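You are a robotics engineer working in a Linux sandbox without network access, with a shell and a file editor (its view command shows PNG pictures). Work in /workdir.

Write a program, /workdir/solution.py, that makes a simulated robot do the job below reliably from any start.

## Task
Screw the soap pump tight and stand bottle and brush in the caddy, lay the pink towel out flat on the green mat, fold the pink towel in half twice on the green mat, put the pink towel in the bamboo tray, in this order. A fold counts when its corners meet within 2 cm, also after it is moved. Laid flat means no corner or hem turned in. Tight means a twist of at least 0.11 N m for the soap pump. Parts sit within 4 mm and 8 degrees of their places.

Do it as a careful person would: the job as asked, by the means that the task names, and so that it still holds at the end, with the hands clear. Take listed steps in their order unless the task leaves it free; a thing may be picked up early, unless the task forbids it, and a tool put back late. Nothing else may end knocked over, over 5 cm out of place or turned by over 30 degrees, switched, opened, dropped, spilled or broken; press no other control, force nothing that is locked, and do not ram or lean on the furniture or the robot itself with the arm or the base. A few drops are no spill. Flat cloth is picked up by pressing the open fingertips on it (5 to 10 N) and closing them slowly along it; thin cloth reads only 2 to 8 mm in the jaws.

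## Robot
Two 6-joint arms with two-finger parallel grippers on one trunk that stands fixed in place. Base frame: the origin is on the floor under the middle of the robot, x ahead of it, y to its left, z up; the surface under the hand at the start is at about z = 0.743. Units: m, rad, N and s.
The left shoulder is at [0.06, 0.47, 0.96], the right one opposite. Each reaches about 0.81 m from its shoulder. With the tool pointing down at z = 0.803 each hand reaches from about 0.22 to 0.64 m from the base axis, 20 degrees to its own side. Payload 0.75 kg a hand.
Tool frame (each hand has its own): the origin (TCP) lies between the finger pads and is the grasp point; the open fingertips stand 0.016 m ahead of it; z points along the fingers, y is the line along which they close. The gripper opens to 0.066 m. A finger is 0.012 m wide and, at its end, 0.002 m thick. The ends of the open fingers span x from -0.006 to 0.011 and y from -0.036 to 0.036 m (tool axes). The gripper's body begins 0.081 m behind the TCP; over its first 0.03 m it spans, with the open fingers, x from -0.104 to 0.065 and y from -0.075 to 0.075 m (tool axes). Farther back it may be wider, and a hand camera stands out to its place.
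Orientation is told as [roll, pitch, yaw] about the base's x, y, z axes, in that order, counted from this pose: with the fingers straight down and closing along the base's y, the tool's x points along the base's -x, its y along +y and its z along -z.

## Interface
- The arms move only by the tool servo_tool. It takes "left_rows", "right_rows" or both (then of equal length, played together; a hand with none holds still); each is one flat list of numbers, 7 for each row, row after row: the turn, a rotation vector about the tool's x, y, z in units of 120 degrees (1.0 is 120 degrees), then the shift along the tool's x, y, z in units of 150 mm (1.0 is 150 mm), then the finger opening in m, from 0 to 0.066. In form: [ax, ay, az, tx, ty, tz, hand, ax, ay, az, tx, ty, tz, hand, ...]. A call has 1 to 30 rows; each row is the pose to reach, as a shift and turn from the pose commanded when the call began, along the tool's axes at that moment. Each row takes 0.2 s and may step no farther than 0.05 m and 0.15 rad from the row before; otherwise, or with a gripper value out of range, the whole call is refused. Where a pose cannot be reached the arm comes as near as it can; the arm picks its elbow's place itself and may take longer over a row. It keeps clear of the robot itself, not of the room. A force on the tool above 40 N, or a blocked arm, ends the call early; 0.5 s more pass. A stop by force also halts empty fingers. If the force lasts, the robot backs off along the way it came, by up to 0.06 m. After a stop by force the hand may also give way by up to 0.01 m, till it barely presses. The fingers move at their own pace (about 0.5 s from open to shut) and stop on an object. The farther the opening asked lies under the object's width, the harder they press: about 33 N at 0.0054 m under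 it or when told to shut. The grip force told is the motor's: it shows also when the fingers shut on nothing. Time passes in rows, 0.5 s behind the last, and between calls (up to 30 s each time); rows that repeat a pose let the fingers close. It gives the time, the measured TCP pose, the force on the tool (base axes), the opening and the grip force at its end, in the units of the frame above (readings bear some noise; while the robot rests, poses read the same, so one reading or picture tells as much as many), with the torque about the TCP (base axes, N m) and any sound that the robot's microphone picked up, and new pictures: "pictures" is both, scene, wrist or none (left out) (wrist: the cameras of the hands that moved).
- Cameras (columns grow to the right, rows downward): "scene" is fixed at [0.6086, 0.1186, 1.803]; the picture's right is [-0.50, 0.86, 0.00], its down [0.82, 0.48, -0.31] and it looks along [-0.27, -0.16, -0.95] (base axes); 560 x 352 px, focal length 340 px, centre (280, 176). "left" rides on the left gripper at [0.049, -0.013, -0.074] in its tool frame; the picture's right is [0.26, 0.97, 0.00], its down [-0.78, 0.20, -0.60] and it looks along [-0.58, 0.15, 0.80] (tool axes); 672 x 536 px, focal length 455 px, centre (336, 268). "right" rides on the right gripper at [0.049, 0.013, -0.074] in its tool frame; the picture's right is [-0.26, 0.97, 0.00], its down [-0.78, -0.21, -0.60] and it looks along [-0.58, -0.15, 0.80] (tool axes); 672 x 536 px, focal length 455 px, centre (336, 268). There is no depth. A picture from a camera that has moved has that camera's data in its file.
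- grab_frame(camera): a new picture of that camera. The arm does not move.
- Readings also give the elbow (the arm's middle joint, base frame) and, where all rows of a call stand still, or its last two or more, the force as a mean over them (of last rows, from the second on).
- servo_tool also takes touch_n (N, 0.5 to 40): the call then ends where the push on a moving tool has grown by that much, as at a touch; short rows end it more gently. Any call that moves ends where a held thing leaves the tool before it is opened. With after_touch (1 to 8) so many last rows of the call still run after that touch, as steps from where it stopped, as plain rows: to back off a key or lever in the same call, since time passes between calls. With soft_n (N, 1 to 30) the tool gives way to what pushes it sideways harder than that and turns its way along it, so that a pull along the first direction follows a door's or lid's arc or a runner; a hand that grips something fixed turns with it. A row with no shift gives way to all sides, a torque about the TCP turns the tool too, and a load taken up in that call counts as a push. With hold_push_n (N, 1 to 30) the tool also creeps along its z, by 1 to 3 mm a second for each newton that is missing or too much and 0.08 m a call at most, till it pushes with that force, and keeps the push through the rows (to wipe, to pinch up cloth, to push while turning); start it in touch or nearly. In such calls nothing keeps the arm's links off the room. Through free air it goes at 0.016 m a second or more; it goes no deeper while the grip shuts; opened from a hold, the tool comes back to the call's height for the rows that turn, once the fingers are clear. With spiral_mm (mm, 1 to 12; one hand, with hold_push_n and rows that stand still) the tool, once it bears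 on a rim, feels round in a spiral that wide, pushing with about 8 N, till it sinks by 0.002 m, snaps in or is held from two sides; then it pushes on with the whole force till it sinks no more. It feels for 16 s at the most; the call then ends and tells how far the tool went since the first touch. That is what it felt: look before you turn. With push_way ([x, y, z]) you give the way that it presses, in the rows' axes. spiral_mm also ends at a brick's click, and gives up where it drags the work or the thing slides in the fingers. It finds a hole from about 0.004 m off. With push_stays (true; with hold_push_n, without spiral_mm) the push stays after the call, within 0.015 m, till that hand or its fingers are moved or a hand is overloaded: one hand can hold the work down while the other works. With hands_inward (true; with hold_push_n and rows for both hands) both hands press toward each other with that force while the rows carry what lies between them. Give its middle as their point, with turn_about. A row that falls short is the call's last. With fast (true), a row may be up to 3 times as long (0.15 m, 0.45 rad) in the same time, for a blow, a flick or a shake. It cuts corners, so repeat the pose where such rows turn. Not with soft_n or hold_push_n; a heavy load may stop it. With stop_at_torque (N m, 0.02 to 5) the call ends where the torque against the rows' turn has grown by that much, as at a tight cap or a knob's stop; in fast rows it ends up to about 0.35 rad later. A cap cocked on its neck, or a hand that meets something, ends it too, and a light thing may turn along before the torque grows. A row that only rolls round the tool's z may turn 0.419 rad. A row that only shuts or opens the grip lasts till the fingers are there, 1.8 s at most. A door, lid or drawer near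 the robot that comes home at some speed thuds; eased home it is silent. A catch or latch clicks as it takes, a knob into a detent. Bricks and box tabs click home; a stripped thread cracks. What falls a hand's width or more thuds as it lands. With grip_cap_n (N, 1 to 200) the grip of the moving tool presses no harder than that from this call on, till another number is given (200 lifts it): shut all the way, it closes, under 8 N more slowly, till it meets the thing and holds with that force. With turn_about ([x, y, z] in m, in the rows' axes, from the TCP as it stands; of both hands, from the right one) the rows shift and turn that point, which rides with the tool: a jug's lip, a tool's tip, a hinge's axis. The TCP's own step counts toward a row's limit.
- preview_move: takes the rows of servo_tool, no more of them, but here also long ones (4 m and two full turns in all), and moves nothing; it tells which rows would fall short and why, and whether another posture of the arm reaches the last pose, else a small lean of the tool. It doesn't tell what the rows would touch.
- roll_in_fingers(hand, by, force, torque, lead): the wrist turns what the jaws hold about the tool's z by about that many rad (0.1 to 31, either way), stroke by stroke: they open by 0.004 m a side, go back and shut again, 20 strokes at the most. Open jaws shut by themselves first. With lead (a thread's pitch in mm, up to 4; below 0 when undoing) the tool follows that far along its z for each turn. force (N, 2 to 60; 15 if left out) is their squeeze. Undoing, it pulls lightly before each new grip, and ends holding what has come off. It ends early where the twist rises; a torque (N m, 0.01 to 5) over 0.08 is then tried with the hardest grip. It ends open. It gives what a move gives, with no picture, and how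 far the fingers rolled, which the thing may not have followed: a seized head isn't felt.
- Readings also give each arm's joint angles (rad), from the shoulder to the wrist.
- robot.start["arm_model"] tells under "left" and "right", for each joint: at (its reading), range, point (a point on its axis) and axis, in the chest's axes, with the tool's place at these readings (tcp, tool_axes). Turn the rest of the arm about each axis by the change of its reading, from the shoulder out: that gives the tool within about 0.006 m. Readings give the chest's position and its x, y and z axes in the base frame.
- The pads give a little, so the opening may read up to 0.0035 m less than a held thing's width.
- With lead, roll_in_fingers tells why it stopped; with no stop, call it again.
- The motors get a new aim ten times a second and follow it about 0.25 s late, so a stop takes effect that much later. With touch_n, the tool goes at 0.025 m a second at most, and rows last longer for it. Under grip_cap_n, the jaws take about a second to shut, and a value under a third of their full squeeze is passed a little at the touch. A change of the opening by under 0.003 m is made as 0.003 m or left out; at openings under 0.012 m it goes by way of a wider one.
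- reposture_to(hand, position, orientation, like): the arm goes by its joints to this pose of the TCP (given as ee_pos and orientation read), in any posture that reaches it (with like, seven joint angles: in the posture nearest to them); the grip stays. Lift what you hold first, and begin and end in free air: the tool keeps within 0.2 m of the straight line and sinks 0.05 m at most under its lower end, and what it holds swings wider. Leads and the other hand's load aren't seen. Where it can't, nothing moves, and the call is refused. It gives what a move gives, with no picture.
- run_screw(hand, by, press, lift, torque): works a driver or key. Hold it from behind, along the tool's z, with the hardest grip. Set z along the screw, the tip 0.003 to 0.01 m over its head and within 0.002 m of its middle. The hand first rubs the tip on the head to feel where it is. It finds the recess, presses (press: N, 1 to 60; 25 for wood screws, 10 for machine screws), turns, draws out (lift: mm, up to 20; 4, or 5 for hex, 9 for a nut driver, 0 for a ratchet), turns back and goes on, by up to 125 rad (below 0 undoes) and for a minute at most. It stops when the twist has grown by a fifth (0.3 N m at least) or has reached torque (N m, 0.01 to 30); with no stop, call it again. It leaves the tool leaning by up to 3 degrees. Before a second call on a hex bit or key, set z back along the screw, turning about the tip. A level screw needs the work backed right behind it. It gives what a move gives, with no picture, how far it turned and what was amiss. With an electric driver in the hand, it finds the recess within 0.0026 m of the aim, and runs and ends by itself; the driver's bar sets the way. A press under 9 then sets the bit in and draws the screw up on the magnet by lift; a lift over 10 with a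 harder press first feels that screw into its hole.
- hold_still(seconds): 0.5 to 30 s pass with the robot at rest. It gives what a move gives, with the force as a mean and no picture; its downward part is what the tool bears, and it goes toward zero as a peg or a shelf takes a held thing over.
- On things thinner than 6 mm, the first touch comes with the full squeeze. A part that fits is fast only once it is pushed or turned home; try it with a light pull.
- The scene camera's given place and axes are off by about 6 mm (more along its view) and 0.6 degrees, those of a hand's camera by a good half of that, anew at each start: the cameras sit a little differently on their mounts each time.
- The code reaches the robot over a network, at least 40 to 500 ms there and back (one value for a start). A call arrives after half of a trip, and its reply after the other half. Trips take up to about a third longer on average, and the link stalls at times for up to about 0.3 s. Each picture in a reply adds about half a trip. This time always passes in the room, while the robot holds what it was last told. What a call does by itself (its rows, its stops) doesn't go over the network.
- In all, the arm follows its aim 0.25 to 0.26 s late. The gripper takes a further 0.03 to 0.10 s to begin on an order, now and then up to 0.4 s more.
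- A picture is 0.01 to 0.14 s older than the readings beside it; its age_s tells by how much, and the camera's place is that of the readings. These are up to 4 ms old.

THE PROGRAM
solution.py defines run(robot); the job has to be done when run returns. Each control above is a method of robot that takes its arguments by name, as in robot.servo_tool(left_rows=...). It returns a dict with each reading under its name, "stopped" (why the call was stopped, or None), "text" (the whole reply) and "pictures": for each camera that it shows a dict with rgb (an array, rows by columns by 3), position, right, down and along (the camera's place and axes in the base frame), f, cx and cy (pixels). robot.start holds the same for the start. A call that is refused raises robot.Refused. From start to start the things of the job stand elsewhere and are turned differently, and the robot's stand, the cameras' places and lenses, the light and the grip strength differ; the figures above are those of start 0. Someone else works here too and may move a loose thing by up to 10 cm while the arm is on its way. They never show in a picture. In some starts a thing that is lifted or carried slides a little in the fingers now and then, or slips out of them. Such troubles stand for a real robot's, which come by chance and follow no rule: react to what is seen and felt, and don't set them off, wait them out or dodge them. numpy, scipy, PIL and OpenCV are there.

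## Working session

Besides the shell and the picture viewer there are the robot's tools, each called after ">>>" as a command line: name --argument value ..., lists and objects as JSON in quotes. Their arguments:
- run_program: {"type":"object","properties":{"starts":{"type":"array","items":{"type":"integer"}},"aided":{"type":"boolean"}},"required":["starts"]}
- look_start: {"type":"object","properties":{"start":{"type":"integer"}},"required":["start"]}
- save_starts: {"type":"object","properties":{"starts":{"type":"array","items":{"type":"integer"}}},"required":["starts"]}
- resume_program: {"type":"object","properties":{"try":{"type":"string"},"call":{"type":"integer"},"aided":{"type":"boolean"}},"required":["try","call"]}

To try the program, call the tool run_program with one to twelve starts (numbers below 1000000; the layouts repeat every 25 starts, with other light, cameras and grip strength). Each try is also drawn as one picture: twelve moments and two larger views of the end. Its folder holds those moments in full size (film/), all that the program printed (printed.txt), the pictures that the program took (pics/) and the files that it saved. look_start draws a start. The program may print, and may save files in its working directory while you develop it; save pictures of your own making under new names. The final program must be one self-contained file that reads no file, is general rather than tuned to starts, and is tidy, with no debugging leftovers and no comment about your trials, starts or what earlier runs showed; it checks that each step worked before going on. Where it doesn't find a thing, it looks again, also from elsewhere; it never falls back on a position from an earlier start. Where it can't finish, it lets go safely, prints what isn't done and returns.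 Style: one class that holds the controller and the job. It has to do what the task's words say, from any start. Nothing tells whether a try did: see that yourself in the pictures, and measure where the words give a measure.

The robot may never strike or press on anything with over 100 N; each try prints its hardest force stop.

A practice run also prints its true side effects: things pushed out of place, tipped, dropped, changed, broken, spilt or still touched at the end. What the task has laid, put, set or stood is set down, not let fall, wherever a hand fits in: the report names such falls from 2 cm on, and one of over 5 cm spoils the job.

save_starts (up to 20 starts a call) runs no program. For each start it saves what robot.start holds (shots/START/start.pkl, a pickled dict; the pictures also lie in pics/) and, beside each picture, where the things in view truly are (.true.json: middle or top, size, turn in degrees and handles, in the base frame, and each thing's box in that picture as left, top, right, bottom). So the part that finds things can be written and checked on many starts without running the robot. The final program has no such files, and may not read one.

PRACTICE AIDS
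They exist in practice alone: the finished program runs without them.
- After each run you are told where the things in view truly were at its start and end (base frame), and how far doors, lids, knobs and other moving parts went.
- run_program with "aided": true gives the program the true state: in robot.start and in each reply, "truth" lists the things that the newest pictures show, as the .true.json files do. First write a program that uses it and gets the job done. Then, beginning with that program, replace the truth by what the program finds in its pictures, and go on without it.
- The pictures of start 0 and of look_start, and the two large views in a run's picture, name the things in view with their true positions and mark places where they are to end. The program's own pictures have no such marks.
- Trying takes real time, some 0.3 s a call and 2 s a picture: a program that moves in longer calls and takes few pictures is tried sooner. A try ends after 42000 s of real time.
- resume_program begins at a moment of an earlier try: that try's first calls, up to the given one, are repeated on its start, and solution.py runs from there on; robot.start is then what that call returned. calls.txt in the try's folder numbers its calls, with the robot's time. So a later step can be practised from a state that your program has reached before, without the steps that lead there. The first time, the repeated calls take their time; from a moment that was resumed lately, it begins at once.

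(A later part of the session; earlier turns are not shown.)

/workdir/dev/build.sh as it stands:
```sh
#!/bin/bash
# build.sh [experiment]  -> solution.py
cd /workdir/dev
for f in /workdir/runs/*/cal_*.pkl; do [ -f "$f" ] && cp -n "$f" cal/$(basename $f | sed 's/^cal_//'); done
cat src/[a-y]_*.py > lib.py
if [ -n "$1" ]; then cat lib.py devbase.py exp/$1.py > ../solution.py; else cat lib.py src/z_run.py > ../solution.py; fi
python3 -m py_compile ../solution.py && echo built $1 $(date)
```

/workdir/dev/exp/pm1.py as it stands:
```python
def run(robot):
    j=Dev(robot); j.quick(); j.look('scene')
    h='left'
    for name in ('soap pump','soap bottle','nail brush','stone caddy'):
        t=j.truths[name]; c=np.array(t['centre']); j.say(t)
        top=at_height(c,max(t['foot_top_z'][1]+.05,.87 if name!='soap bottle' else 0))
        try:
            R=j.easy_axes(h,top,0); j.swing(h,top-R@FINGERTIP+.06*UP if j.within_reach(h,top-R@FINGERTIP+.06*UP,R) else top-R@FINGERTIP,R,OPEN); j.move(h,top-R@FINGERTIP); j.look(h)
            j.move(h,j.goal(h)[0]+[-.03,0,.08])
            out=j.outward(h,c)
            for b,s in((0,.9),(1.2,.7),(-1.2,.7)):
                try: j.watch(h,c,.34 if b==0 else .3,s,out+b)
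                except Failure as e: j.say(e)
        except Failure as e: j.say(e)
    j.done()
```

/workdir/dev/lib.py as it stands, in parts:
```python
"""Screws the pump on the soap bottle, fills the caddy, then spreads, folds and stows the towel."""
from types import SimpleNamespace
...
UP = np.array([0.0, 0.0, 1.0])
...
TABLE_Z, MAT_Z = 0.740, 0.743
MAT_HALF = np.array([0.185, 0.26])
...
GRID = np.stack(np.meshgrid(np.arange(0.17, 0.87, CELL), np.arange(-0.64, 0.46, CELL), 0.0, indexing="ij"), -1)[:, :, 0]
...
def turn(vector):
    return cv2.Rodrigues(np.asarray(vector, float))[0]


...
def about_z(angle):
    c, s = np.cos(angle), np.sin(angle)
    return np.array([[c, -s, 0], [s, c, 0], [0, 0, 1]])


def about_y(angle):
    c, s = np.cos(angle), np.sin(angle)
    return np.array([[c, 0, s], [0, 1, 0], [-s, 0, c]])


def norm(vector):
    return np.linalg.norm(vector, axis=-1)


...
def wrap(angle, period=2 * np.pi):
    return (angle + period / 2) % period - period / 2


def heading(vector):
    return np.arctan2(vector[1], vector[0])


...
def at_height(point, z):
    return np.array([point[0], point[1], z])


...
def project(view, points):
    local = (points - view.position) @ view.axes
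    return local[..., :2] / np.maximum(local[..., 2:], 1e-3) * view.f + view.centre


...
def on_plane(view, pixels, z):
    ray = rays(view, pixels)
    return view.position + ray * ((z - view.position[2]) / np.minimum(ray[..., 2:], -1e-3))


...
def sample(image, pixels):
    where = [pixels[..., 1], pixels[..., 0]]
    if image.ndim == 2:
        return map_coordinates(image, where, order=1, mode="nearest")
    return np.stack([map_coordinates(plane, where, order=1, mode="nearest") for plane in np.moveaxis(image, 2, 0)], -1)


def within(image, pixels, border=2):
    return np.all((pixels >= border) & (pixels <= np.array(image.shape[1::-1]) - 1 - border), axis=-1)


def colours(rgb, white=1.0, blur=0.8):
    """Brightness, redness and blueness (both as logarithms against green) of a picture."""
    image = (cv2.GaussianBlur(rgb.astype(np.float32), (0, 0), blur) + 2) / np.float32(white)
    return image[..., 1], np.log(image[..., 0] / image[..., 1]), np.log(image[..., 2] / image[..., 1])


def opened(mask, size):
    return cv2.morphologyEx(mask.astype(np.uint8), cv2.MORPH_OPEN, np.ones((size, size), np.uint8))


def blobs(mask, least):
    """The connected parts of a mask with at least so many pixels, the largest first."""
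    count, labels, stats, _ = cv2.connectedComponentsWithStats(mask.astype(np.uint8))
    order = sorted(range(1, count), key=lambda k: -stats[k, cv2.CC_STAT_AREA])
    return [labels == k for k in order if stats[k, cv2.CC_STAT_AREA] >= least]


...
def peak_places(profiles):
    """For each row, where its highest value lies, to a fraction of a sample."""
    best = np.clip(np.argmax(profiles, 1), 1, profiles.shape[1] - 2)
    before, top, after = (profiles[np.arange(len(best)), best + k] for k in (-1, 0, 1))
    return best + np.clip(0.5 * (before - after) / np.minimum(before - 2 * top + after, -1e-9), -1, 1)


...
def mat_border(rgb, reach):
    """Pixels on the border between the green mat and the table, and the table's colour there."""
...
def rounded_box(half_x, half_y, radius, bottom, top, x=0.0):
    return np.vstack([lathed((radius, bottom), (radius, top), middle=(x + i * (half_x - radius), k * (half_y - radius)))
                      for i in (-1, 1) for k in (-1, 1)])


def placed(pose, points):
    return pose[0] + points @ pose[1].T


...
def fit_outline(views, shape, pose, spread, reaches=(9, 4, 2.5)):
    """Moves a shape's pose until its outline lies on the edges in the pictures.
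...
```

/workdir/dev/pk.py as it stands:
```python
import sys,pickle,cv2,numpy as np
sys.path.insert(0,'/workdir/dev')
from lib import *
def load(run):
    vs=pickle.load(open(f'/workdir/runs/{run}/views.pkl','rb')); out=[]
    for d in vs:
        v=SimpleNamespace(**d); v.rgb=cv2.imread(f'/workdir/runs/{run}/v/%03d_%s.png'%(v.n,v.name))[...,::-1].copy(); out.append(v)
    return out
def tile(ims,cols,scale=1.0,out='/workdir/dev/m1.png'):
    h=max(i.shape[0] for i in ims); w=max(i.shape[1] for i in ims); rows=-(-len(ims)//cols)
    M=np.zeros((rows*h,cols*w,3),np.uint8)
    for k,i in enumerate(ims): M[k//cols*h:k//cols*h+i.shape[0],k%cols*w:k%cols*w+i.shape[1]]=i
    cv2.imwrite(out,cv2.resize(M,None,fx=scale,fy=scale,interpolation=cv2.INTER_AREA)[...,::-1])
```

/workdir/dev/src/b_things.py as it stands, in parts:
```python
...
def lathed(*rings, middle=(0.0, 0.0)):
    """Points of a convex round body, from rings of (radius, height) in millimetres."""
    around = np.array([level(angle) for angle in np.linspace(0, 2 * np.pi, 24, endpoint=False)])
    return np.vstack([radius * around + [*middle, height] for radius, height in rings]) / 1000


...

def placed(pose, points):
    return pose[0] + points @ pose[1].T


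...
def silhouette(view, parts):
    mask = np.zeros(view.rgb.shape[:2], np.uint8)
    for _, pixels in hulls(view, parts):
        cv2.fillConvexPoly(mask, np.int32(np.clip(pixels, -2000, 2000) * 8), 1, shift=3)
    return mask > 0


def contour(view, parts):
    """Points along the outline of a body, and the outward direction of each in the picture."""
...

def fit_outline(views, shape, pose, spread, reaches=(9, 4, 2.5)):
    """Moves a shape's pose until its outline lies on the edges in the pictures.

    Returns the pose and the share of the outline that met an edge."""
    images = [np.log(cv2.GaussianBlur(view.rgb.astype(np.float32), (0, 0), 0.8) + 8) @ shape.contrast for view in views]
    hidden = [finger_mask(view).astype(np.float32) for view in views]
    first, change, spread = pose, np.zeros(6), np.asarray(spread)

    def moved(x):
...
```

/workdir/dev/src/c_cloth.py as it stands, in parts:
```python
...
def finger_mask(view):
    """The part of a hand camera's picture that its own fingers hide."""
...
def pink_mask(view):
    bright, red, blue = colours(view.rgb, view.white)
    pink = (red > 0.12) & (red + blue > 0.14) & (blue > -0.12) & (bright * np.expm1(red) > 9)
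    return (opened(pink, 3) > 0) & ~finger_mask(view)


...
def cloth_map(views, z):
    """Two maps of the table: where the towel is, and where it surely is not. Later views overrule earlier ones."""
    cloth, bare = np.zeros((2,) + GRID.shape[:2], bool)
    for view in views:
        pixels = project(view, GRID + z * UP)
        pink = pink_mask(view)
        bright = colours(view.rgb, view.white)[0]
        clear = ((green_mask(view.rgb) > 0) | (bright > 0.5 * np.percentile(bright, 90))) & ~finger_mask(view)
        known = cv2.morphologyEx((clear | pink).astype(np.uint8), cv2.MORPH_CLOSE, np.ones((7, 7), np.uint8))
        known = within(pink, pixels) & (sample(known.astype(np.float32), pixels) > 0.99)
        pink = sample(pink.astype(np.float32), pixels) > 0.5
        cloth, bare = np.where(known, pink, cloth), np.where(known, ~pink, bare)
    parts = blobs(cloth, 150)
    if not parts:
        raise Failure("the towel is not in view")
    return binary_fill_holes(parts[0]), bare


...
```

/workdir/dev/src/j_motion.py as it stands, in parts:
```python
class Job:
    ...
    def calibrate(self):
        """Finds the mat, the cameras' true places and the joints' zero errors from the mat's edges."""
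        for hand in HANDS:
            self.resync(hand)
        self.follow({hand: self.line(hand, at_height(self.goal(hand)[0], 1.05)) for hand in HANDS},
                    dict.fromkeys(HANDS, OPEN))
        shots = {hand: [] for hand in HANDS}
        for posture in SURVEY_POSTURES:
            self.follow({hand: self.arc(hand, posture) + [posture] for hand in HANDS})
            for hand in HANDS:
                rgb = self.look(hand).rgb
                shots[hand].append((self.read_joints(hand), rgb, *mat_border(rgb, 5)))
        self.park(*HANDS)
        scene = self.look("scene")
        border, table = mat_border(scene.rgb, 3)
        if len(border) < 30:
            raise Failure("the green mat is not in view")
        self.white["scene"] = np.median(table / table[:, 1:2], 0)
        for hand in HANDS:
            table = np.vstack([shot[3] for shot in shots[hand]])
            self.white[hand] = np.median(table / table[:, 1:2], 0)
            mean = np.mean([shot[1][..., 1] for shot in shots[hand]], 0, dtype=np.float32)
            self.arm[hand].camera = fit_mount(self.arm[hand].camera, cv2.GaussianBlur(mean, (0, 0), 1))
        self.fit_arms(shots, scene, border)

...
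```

View /workdir/dev/m1.png

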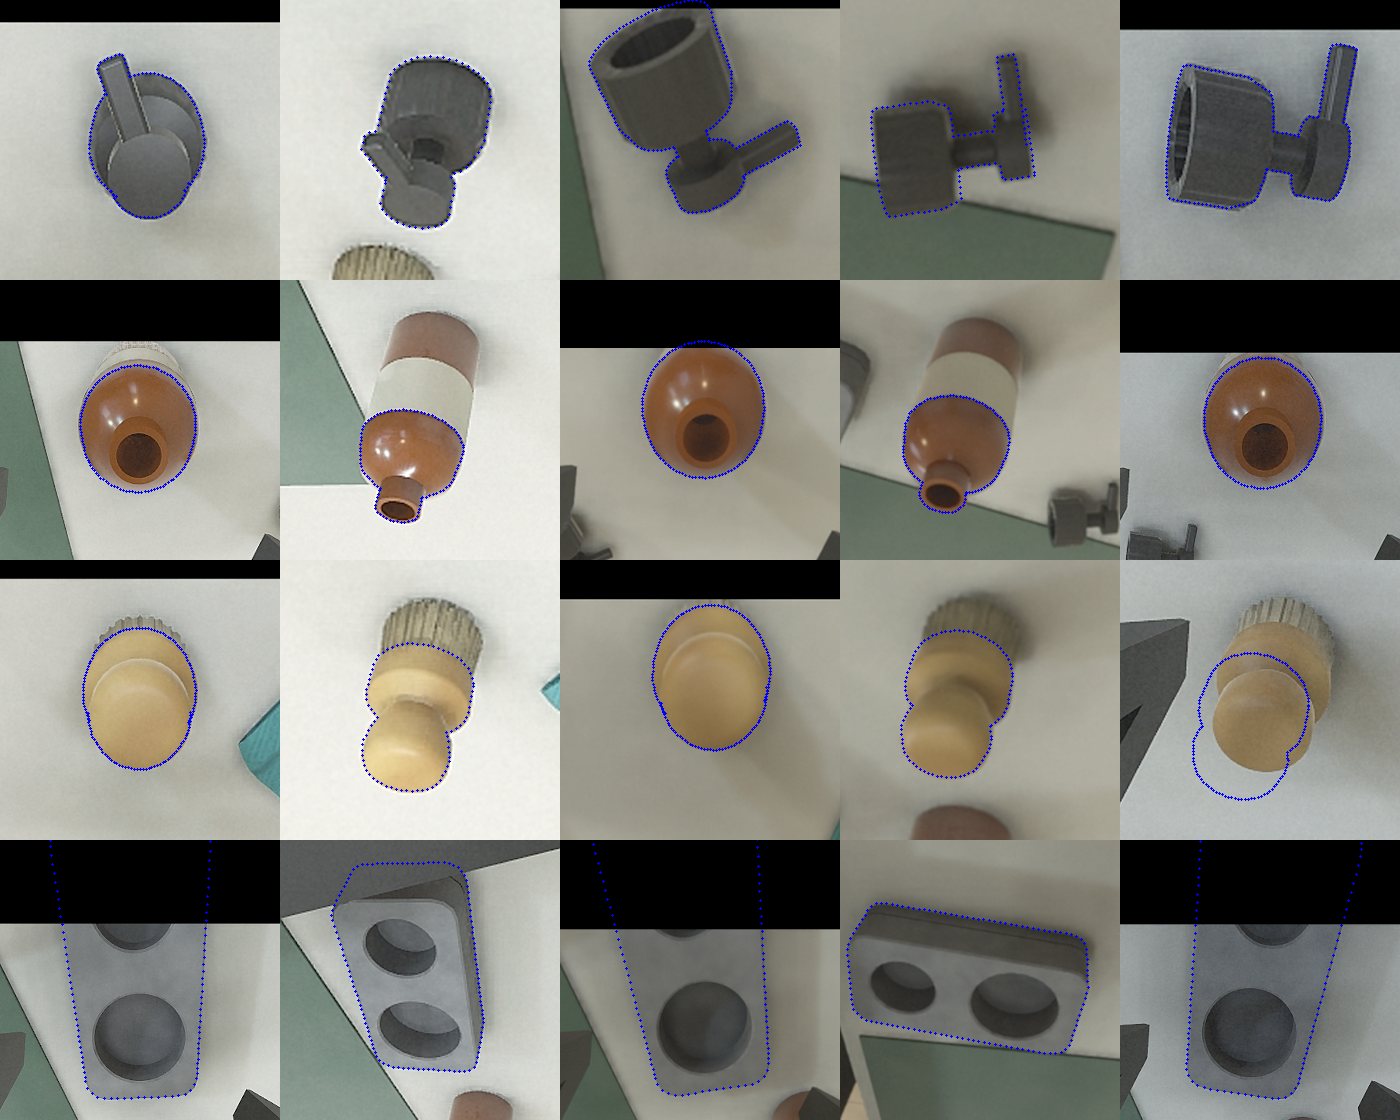

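```bash
cd /workdir/dev; cat > /tmp/a.py <<'E'
import sys; sys.path.insert(0,'/tmp')
from fd import *
ims=[]; acc=0
shape=SimpleNamespace(parts=[rounded_box(68,34,12,0,34)],contrast=np.array([-1.,0,0]))
g=np.stack(np.meshgrid(np.arange(-75,75,.25),np.arange(-40,40,.25),34.),-1)[:,:,0]/1000
for run in('014_start11','014_start5','014_start9','014_start2'):
    V=load(run); t={t['name']:t for t in V[13].truth}['stone caddy']
    for v in V[15:17]:
        pose,q=fit_outline([v],shape,(at_height(t['centre'],.74),about_z(np.radians(t['yaw']+90))),[.005]*3+[.01]*2+[.1],(14,9,4,2.5))
        im=sample(v.rgb.astype(np.float32),project(v,placed(pose,g))); ims.append(np.clip(im*1.3,0,255).astype(np.uint8))
        G=np.log(im.mean(2)+5); 
        out=[]
        for cx,r in((32,27),(-35,22)):
            a=np.linspace(0,6.28,90); D_=np.c_[np.cos(a),np.sin(a)]; rr=np.arange(r-6,r+6,.1)
            pr=sample(G,(np.array([cx+75,40])+D_[:,None]*rr[:,None])*4); d=np.gradient(gaussian_filter1d(pr,3,axis=1),axis=1); k=d.argmax(1); ok=d.max(1)>.004
            P=(np.array([cx,0])+D_*rr[k][:,None])[ok]; out.append(least_squares(lambda x:norm(P-x[:2])-x[2],[cx,0,r],loss='cauchy',f_scale=.4).x)
        print(round(q,2),*out)
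tile(ims,4,.5)
E
python3 /tmp/a.py
```

```text
0.99 [30.07 -0.09 25.67] [-36.1   -0.12  19.78]
0.88 [29.97  0.79 25.7 ] [-36.1    0.61  19.68]
0.97 [29.98 -0.32 25.69] [-36.28  -0.42  19.72]
0.87 [30.01  0.89 25.37] [-36.15   0.58  19.32]
1.0 [29.93 -0.51 25.83] [-36.2   -0.42  19.78]
1.0 [30.03  0.35 25.75] [-36.19   0.54  19.68]
1.0 [29.92 -0.32 25.73] [-36.36  -0.38  19.75]
0.86 [30.12  0.9  25.66] [-36.05   0.68  19.53]
```

View /workdir/dev/m1.png

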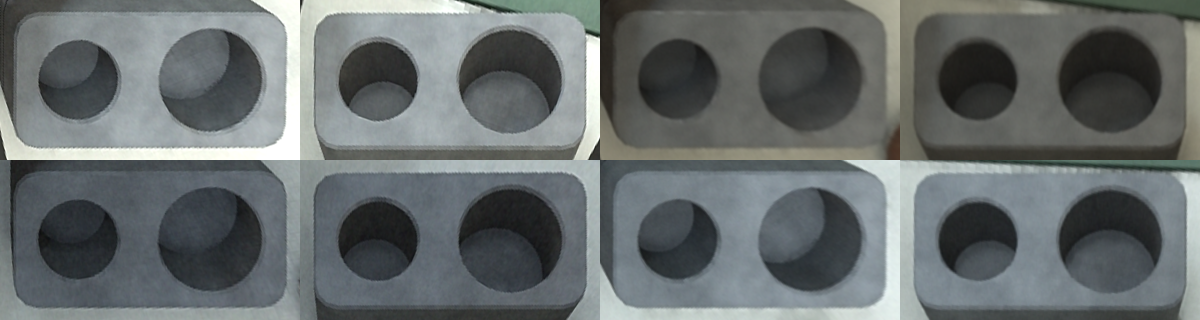

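```bash
cd /workdir/dev; cat > /tmp/a.py <<'E'
import sys,glob; sys.path.insert(0,'/tmp')
from fd import *
for run in('014_start11','014_start5','014_start9','014_start2'):
    V=load(run); print(run,[int(np.percentile(v.rgb[...,1],90)) for v in V])
ims=[]
for s in range(12):
    V=[v for v in load(f'013_start{s}') if v.name=='scene' and v.white is not None]; v=V[0]; T={t['name']:t for t in v.truth}
    b,r,bl=colours(v.rgb,v.white,.6); ref=np.percentile(sample(b,project(v,GRID[20:300:10,200::10]+.74*UP)),85)
    o=[]
    for n in D:
        p=project(v,np.array(T[n]['centre'])+UP*[0,.03,.02,.017][len(o)]); o.append([round(float(sample(x,p[None])[0]),2) for x in(b/ref,r,bl)])
    print(s,int(ref),*o)
    ims.append(cv2.resize(v.rgb[190:330,220:390],None,fx=2,fy=2,interpolation=cv2.INTER_CUBIC))
tile(ims,4)
E
python3 /tmp/a.py
```

```text
014_start11 [205, 224, 225, 199, 200, 217, 224, 224, 211, 209, 234, 229, 229, 217, 203, 209, 195]
014_start5 [178, 145, 155, 161, 136, 156, 155, 145, 154, 154, 146, 133, 149, 150, 149, 135, 127]
014_start9 [159, 162, 157, 153, 150, 163, 154, 149, 146, 165, 165, 163, 163, 157, 155, 135, 136]
014_start2 [170, 179, 188, 173, 189, 169, 176, 188, 172, 189, 172, 180, 163, 186, 172, 176, 166]
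0 184 [0.37, 0.0, 0.02] [0.51, 0.28, -0.03] [0.76, 0.21, -0.28] [0.34, -0.03, 0.07]
1 195 [0.34, 0.02, 0.0] [0.18, 0.6, -0.46] [0.75, 0.21, -0.32] [0.55, -0.01, 0.08]
2 184 [0.35, 0.0, 0.04] [0.3, 0.42, -0.18] [0.82, 0.19, -0.25] [0.65, -0.01, 0.06]
3 164 [0.48, 0.02, 0.03] [0.3, 0.6, -0.52] [0.88, 0.18, -0.28] [0.45, 0.0, 0.08]
4 159 [0.29, -0.04, 0.06] [0.14, 0.63, -0.27] [0.78, 0.21, -0.37] [0.59, 0.01, 0.09]
5 189 [0.28, 0.01, -0.0] [0.36, 0.46, -0.29] [0.63, 0.23, -0.36] [0.35, -0.01, 0.09]
6 188 [0.47, 0.01, 0.06] [0.22, 0.6, -0.34] [0.86, 0.18, -0.31] [0.66, -0.0, 0.09]
7 172 [0.47, -0.0, 0.01] [0.27, 0.52, -0.34] [0.67, 0.24, -0.37] [0.52, -0.01, 0.07]
8 182 [0.26, 0.05, 0.0] [0.22, 0.56, -0.33] [0.67, 0.21, -0.34] [0.44, -0.0, 0.07]
9 174 [0.28, -0.02, 0.05] [0.37, 0.14, 0.06] [0.7, 0.24, -0.36] [0.5, -0.03, 0.08]
10 176 [0.72, 0.01, 0.01] [0.16, 0.69, -0.55] [0.63, 0.23, -0.34] [0.3, -0.03, 0.1]
11 217 [0.58, -0.0, 0.07] [0.71, 0.11, 0.03] [0.78, 0.18, -0.28] [0.44, -0.04, 0.06]
```

View /workdir/dev/m1.png

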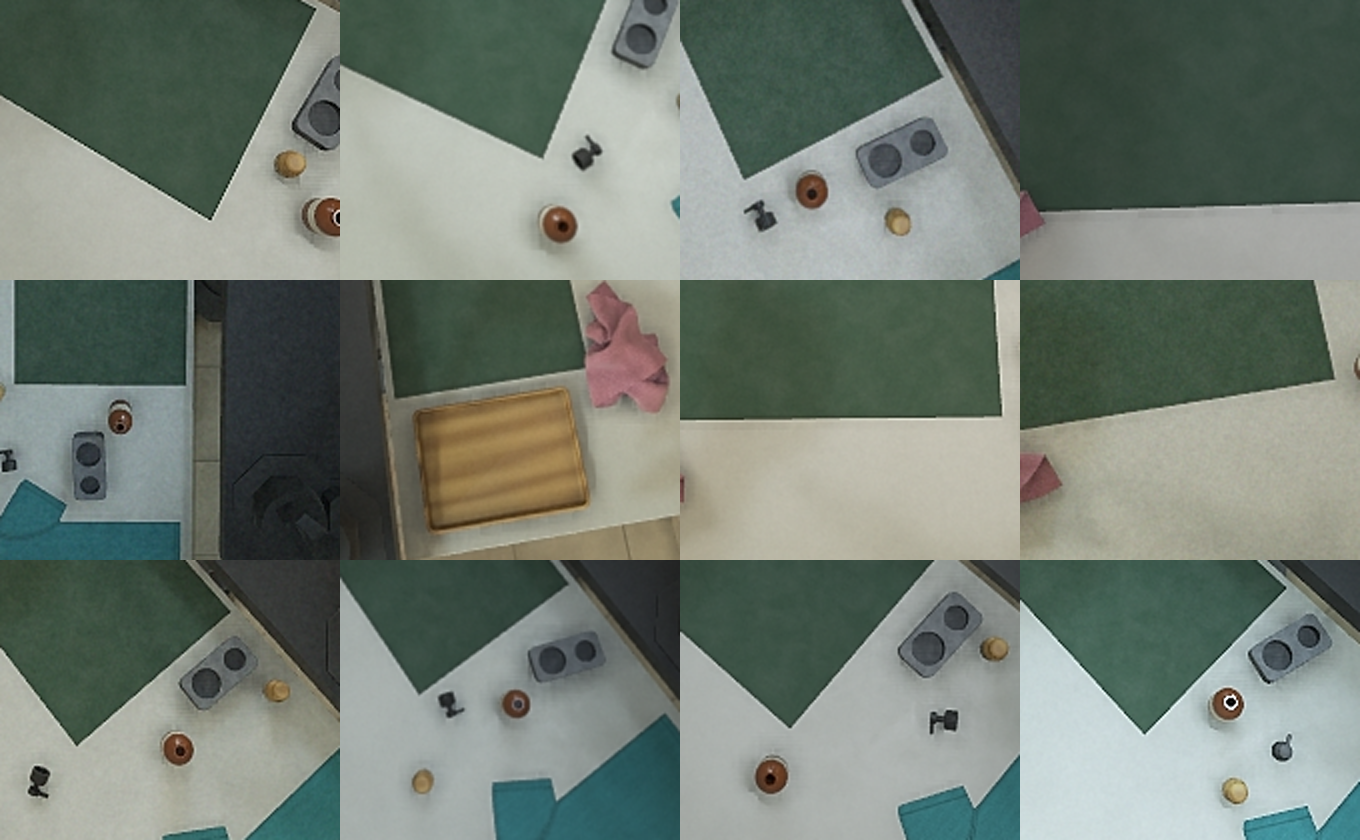

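```bash
cd /workdir/dev; python3 - <<'E'
import re
s=open('src/b_things.py').read()
s=s.replace('''def placed(pose, points):''','''def grey(bright, red, blue):
    return (bright < 0.75) & (np.abs(red) < 0.13) & (np.abs(red + blue - 0.05) < 0.2)


def resting(height, tilt, roll, count, period=2 * np.pi):
    """The poses in which a thing can rest on the table, turned in so many steps."""
    return [(height * UP, about_z(period * k / count) @ about_y(tilt) @ about_z(roll)) for k in range(count)]


# A shape: its convex parts, how its colour stands out, its resting poses and the columns (middle, radius) that hold it.
BOTTLE = SimpleNamespace(
    name="soap bottle", parts=[lathed((25, 69), (24.4, 77), (22.3, 85), (17.2, 90), (12, 94)), lathed((10, 90), (10, 108))],
    colour=lambda bright, red, blue: (red > 0.27) & (blue < -0.1) & (red - blue > 0.5) & (bright < 0.55),
    contrast=[1, 0, -1], poses=resting(0, 0, 0, 1), columns=[([0, 0, 0.082], 0.026)])
BRUSH = SimpleNamespace(
    name="brush", parts=[lathed((18.5, 22), (18.5, 34)), lathed((8, 36), (13.5, 48), (15, 56), (13.4, 62), (7, 66))],
    colour=lambda bright, red, blue: (red > 0.1) & (red < 0.34) & (blue < -0.2) & (bright > 0.4),
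    contrast=[1, 0, -1], poses=resting(0, 0, 0, 1), columns=[([0, 0, 0.047], 0.02)])
PUMP = SimpleNamespace(
    name="soap pump", parts=[lathed((15.7, 0), (15.7, 17), (13.5, 21)), lathed((4.5, 20), (4.5, 36)),
                             lathed((9.7, 33.7), (9.7, 42.8)), rounded_box(13.4, 3, 1, 36.8, 41.8, 13.4)],
    colour=grey, contrast=[0, -1, 0], columns=[([0, 0, 0.012], 0.02), ([0.012, 0, 0.035], 0.016)],
    poses=resting(0, 0, 0, 12) + resting(0.0195, 1.79, 1.32, 18) + resting(0.0195, 1.79, -1.32, 18))
CADDY = SimpleNamespace(
    name="caddy", parts=[rounded_box(68, 34, 12, 0, 34)], colour=grey, contrast=[-1, 0, 0],
    poses=resting(0, 0, 0, 15, np.pi), columns=[([x, 0, -0.004], 0.04) for x in (-0.036, 0, 0.036)])
HOLES = {BOTTLE.name: np.array([0.030, 0, 0.034]), BRUSH.name: np.array([-0.036, 0, 0.034])}
ON_TABLE = np.array([0.008, 0.008, 0.0008, 0.003, 0.003, 0.2])


def placed(pose, points):''')
a=s.index('def fit_outline')
s=s[:a]+'''def fit_outline(view, shape, pose, spread, hidden=False, reach=0.008):
    """Moves a shape's pose until its outline lies on the edges in a picture.

    Returns the pose and the share of the visible outline that met an edge."""
    image = np.log(cv2.GaussianBlur(view.rgb.astype(np.float32), (0, 0), 0.8) + 8) @ np.float32(shape.contrast)
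    hidden = (finger_mask(view) | hidden).astype(np.float32)
    middle = np.vstack(shape.parts).mean(0)
    centre, axes, change = placed(pose, middle), pose[1], np.zeros(6)

    def moved(x):
        turned = turn(x[3:]) @ axes
        return centre + x[:3] - turned @ middle, turned

    for reach in np.maximum(np.array([reach, reach / 2, 0.002, 0.001]) * view.f / norm(centre - view.position), 2):
        points, normals = contour(view, [placed(pose, part) for part in shape.parts])
        pixels, steps = project(view, points), np.arange(-reach - 1, reach + 1.1, 0.5)
        across = pixels[:, None] + normals[:, None] * steps[:, None]
        fall = -(np.gradient(sample(image, across), axis=1) * (sample(hidden, across) == 0))[:, 1:-1]
        visible = within(image, pixels, 4) & (sample(hidden, pixels) == 0)
        good = visible & (fall.max(1) > 0.015)
        found = pixels + normals * (steps[1] + 0.5 * peak_places(fall))[:, None]
        local = (points - pose[0]) @ pose[1]

        def misfit(x):
            return np.sum((project(view, placed(moved(x), local)) - found) * normals, 1)[good]

        def robust(x):
            values = 3 * misfit(x) / reach
            return np.r_[5 * x / spread, np.sign(values) * reach / 3 * np.sqrt(np.log1p(values ** 2))]

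        change = least_squares(robust, change, x_scale=spread, max_nfev=12).x
        pose = moved(change)
    return pose, np.sum(np.abs(misfit(change)) < reach) / max(visible.sum(), 0.3 * len(points))


def ground_height(mat, point):
    return MAT_Z if np.all(np.abs(((point - at_height(mat, 0)) @ about_z(mat[2]))[:2]) < MAT_HALF) else TABLE_Z


def find(view, shape, mat):
    """The pose of a thing that rests on the table in a picture, or None."""
    visible, best = ~finger_mask(view), (0.55, None)
    middle = np.vstack(shape.parts).mean(0)
    mask = opened(shape.colour(*colours(view.rgb, view.white, 0.7)), 2 if view.name == "scene" else 4) > 0
    for blob in blobs(mask & visible, 20)[:25]:
        blob = binary_fill_holes(blob)
        pixel = np.argwhere(blob).mean(0)[::-1]
        for k, (origin, axes) in enumerate(shape.poses):
            height = TABLE_Z + placed((origin, axes), middle)[2]
            spot = on_plane(view, pixel, height)
            pose = spot - axes @ middle + (ground_height(mat, spot) - TABLE_Z) * UP, axes
            drawn = silhouette(view, [placed(pose, part) for part in shape.parts]) & visible
            if not (0.2 < spot[0] < 0.84 and -0.27 < spot[1] < 0.62 and 0.3 < drawn.sum() / blob.sum() < 3):
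                break
            shift = pixel - np.argwhere(drawn).mean(0)[::-1]
            pose = pose[0] + on_plane(view, pixel + shift, height) - spot, axes
            drawn = silhouette(view, [placed(pose, part) for part in shape.parts]) & visible
            best = max(best, (np.sum(drawn & blob) / np.sum(drawn | blob), pose), key=lambda option: option[0])
    if best[1] is None:
        return None
    pose, quality = fit_outline(view, shape, best[1], ON_TABLE)
    if quality < 0.6:
        return None
    return with_large_hole_ahead(view, pose) if shape is CADDY else pose


def with_large_hole_ahead(view, pose):
    """The caddy's pose, turned by half a turn if its holes lie the other way round."""
    rim = lathed((23, 34), middle=(30, 0))
    rim = rim[rim[:, 0] < 0.035]
    options = pose, (pose[0], pose[1] @ about_z(np.pi))
    return min(options, key=lambda option: sample(view.rgb[..., 1].astype(float), project(view, placed(option, rim))).mean())


'''
open('src/b_things.py','w').write(s)
s=open('src/c_cloth.py').read()
s=s.replace("(bright * np.expm1(red) > 9)","(bright * np.expm1(red) > 0.05)").replace("(bright > 0.5 * np.percentile(bright, 90))","(bright > 0.5)")
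open('src/c_cloth.py','w').write(s)
s=open('src/j_motion.py').read()
s=s.replace("np.median(table / table[:, 1:2], 0)","np.median(table, 0)")
open('src/j_motion.py','w').write(s)
E
./build.sh pm1; cat > /tmp/a.py <<'E'
import sys,glob,time; sys.path.insert(0,'/workdir/dev')
from pk import *
np.set_printoptions(precision=1,suppress=True,linewidth=170)
N={'soap pump':PUMP,'soap bottle':BOTTLE,'nail brush':BRUSH,'stone caddy':CADDY}
def rep(v,names):
    T={t['name']:t for t in v.truth}; o=[]
    for n in names:
        p=find(v,N[n],v.mat)
        if p is None: o.append(n[-5:]+(' NONE' if n in T else ' -')); continue
        if n not in T: o.append(n[-5:]+' FALSE %s'%(p[0]*1000)); continue
        c=placed(p,np.array({'soap pump':[.0055,0,.0215],'stone caddy':[0,0,.017]}.get(n,[0,0,.05]))); e=(c-T[n]['centre'])[:2]*1000
        a=''
        if n=='stone caddy': a=' %.0f'%np.degrees(wrap(heading(p[1][:,0])-np.radians(T[n]['yaw']+90)))
        if n=='soap pump': a=' %.0f/%.0f'%(np.degrees(wrap(heading(p[1][:,2 if T[n]['tilt'] else 0])-np.radians(T[n]['yaw']))),np.degrees(np.arccos(p[1][2,2]))-T[n]['tilt'])
        o.append('%s %s%s'%(n[-5:],e,a))
    return o
t=time.time()
for s in range(12):
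    v=[v for v in load(f'013_start{s}') if v.name=='scene' and v.white is not None][0]; v.white=v.white*np.median(mat_border(v.rgb,3)[1][:,1]); print(s,*rep(v,N),sep=' | ')
print(time.time()-t)
for run in('014_start5','014_start9'):
    V=load(run); lv=np.median(np.vstack([mat_border(v.rgb,5)[1] for v in V[1:]])[:,1])
    for v in V[1:]: v.white=v.white*lv; print(v.n,*rep(v,N),sep=' | ')
print(time.time()-t)
print([(v.n,v.t,t['centre']) for v in V for t in v.truth if t['name']=='nail brush'][:8])
E
python3 /tmp/a.py
```

```text
built pm1 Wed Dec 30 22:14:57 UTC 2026
0 |  pump [-4.3  1.7] -39/-0 | ottle NONE | brush [-4.6  2.1] | caddy [-4.1  0.2] -1
1 |  pump NONE | ottle [0.4 6.3] | brush [-2.1  4.4] | caddy NONE
2 |  pump [-2.7  8.3] -83/-103 | ottle [1.2 7. ] | brush [1.  5.1] | caddy NONE
3 |  pump [0.4 2.8] -39/-0 | ottle [-0.7  3.9] | brush [-2.1  3. ] | caddy [-2.7  2.4] -0
4 |  pump [-0.8 -3.7] -47/-0 | ottle NONE | brush [-1.1 -3.5] | caddy [-1.9 -4. ] -8
5 |  pump [ -2.6 -12.9] -112/-103 | ottle NONE | brush [-2.7 -4.7] | caddy [-6.7 -4.6] -6
6 |  pump [ 6.3 -0.8] -42/-0 | ottle [ 5.4 -1.3] | brush [ 5.  -1.3] | caddy NONE
7 |  pump [-3.4  5.1] 139/-0 | ottle [-0.3  1.7] | brush [-0.8  0.7] | caddy [5.5 0.2] 1
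8 |  pump [-401.2   62.7] 47/-103 | ottle NONE | brush [-5.6  4. ] | caddy NONE
9 |  pump NONE | ottle NONE | brush [-3.3  2.5] | caddy NONE
10 |  pump [-8.5  4.7] -51/-0 | ottle [-6.1  7.8] | brush [-8.3  4.1] | caddy NONE
11 |  pump NONE | ottle NONE | brush [-4.1  1.7] | caddy NONE
5.835171937942505
1 |  pump [-7.3  1.1] -49/-0 | ottle NONE | brush NONE | caddy NONE
2 |  pump [-6.1  0.4] -48/-0 | ottle [-6.   0.3] | brush NONE | caddy NONE
3 |  pump [-6.8  2.6] -48/-0 | ottle NONE | brush NONE | caddy NONE
4 |  pump NONE | ottle NONE | brush NONE | caddy NONE
5 |  pump [-6.8  1.2] -52/-0 | ottle [-6.2  1.1] | brush NONE | caddy NONE
6 |  pump [-8.7  1.3] -45/-0 | ottle [-5.3 -0.6] | brush [-5.8  0.6] | caddy [-8.6  0.4] -1
7 |  pump NONE | ottle [-7.7  2.9] | brush [-8.3  5.1] | caddy [-8.2  1. ] 0
8 |  pump [-7.4  0.2] -46/-0 | ottle [-9.  -1.4] | brush [-10.5  -1.5] | caddy NONE
9 |  pump NONE | ottle NONE | brush [-8.3  1.8] | caddy NONE
10 |  pump NONE | ottle [-3.9 -1.9] | brush [-3.5 -0.2] | caddy NONE
11 |  pump NONE | ottle [-8.   2.1] | brush [-8.9  3.8] | caddy NONE
12 |  pump NONE | ottle [-7.9 -2.8] | brush [-8.4 -2.1] | caddy [-8.7  0.3] -1
13 |  pump [-5.9  0.3] -49/-0 | ottle NONE | brush NONE | caddy [ 8.1 -2.2] 0
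14 |  pump [-7.3 -6.9] -125/-0 | ottle [-6.4 -2. ] | brush NONE | caddy NONE
15 |  pump [-10.1  -2.1] -58/-0 | ottle [-4.5  3.7] | brush [-6.2  4.3] | caddy NONE
16 |  pump NONE | ottle NONE | brush [-8.3 -1.7] | caddy NONE
1 |  pump [-3.5  1.1] -49/-0 | ottle NONE | brush NONE | caddy NONE
2 |  pump [ 9.1 -2.4] -50/-0 | ottle [-1.7  0.6] | brush [3.2 2.2] | caddy NONE
3 |  pump [-4.7  1.9] -49/-0 | ottle NONE | brush [-2.4  5.4] | caddy NONE
4 |  pump [-3.7  0. ] -49/-0 | ottle NONE | brush [-2.8  1.2] | caddy NONE
5 |  pump [-2.3  0.9] -49/-0 | ottle [-2.2  1. ] | brush [0.5 2.9] | caddy NONE
6 |  pump NONE | ottle [ 1.4 -0.3] | brush [7.5 0.6] | caddy [-1.8  0.1] -0
7 |  pump [-5.1  1.7] -54/-0 | ottle [-3.9  2.6] | brush [-0.8  4.6] | caddy [-4.1  0.6] 0
8 |  pump [-1.8 -0.4] -49/-0 | ottle [-3.3 -1.1] | brush NONE | caddy NONE
9 |  pump NONE | ottle NONE | brush [-5.2  4.3] | caddy NONE
10 |  pump [-1.2 -0. ] -49/-0 | ottle NONE | brush [3.7 0.8] | caddy NONE
11 |  pump [-4.5  1. ] -50/-0 | ottle NONE | brush [-1.7  2.9] | caddy NONE
12 |  pump [3.7 4.2] -94/-103 | ottle NONE | brush [-0.2 -3.1] | caddy NONE
13 |  pump [ 9.6 -2.1] -48/-0 | ottle [-1.7  1.3] | brush NONE | caddy [-3.8  0.2] 0
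14 |  pump NONE | ottle [ 1.  -0.5] | brush [12.2 -0.4] | caddy NONE
15 |  pump NONE | ottle [-2.9  3. ] | brush NONE | caddy [-16.8   5.1] -180
16 |  pump NONE | ottle NONE | brush NONE | caddy [-3.4 -0.3] 0
19.20611810684204
[(0, 8.2, [0.642, 0.382, 0.773]), (1, 13.6, [0.642, 0.382, 0.773]), (2, 17.8, [0.642, 0.382, 0.773]), (3, 21.2, [0.642, 0.382, 0.773]), (4, 26.5, [0.642, 0.382, 0.773]), (5, 31.5, [0.642, 0.382, 0.773]), (6, 35.5, [0.642, 0.382, 0.773]), (7, 39.0, [0.642, 0.382, 0.773])]
```

```bash
cd /workdir/dev; cat > /tmp/a.py <<'E'
import sys,glob,time; sys.path.insert(0,'/workdir/dev')
from pk import *
def show(v):
    im=v.rgb.copy()//2; c=colours(v.rgb,v.white,.7)
    im[PUMP.colour(*c),2]=255; im[BOTTLE.colour(*c),0]=255; im[BRUSH.colour(*c),1]=255
    return im
ims=[]
for s in (0,1,5,8,9,11):
    v=[v for v in load(f'013_start{s}') if v.name=='scene' and v.white is not None][0]; v.white=v.white*np.median(mat_border(v.rgb,3)[1][:,1])
    p=np.int32(project(v,np.array([.42,.35,.76]))); im=np.pad(show(v),((100,100),(100,100),(0,0)))[p[1]+100-67:p[1]+100+67,p[0]+16:p[0]+184]; ims.append(cv2.resize(im,None,fx=2,fy=2,interpolation=0)); print(v.white)
for run,ks in(('014_start5',(4,15,16)),('014_start9',(8,9,15))):
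    V=load(run); lv=np.median(np.vstack([mat_border(v.rgb,5)[1] for v in V[1:]])[:,1])
    for k in ks: v=V[k]; v.white=v.white*lv; ims.append(cv2.resize(show(v),None,fx=.5,fy=.5)); print(v.white)
tile(ims,3)
E
python3 /tmp/a.py
```

```text
[142.12226297 146.40653992 135.80788382]
[154.03005472 161.95320892 152.40066378]
[141.99138492 144.53471375 130.26700346]
[121.83019142 124.67785645 113.09122699]
[108.37217759 115.84907532 112.20003543]
[144.99999982 159.04742432 155.1770778 ]
[121.94767119 121.41042709 108.15910995]
[121.94767119 121.41042709 108.15910995]
[121.94767119 121.41042709 108.15910995]
[113.23638364 120.45903015 120.11125367]
[113.23638364 120.45903015 120.11125367]
[113.23638364 120.45903015 120.11125367]
```

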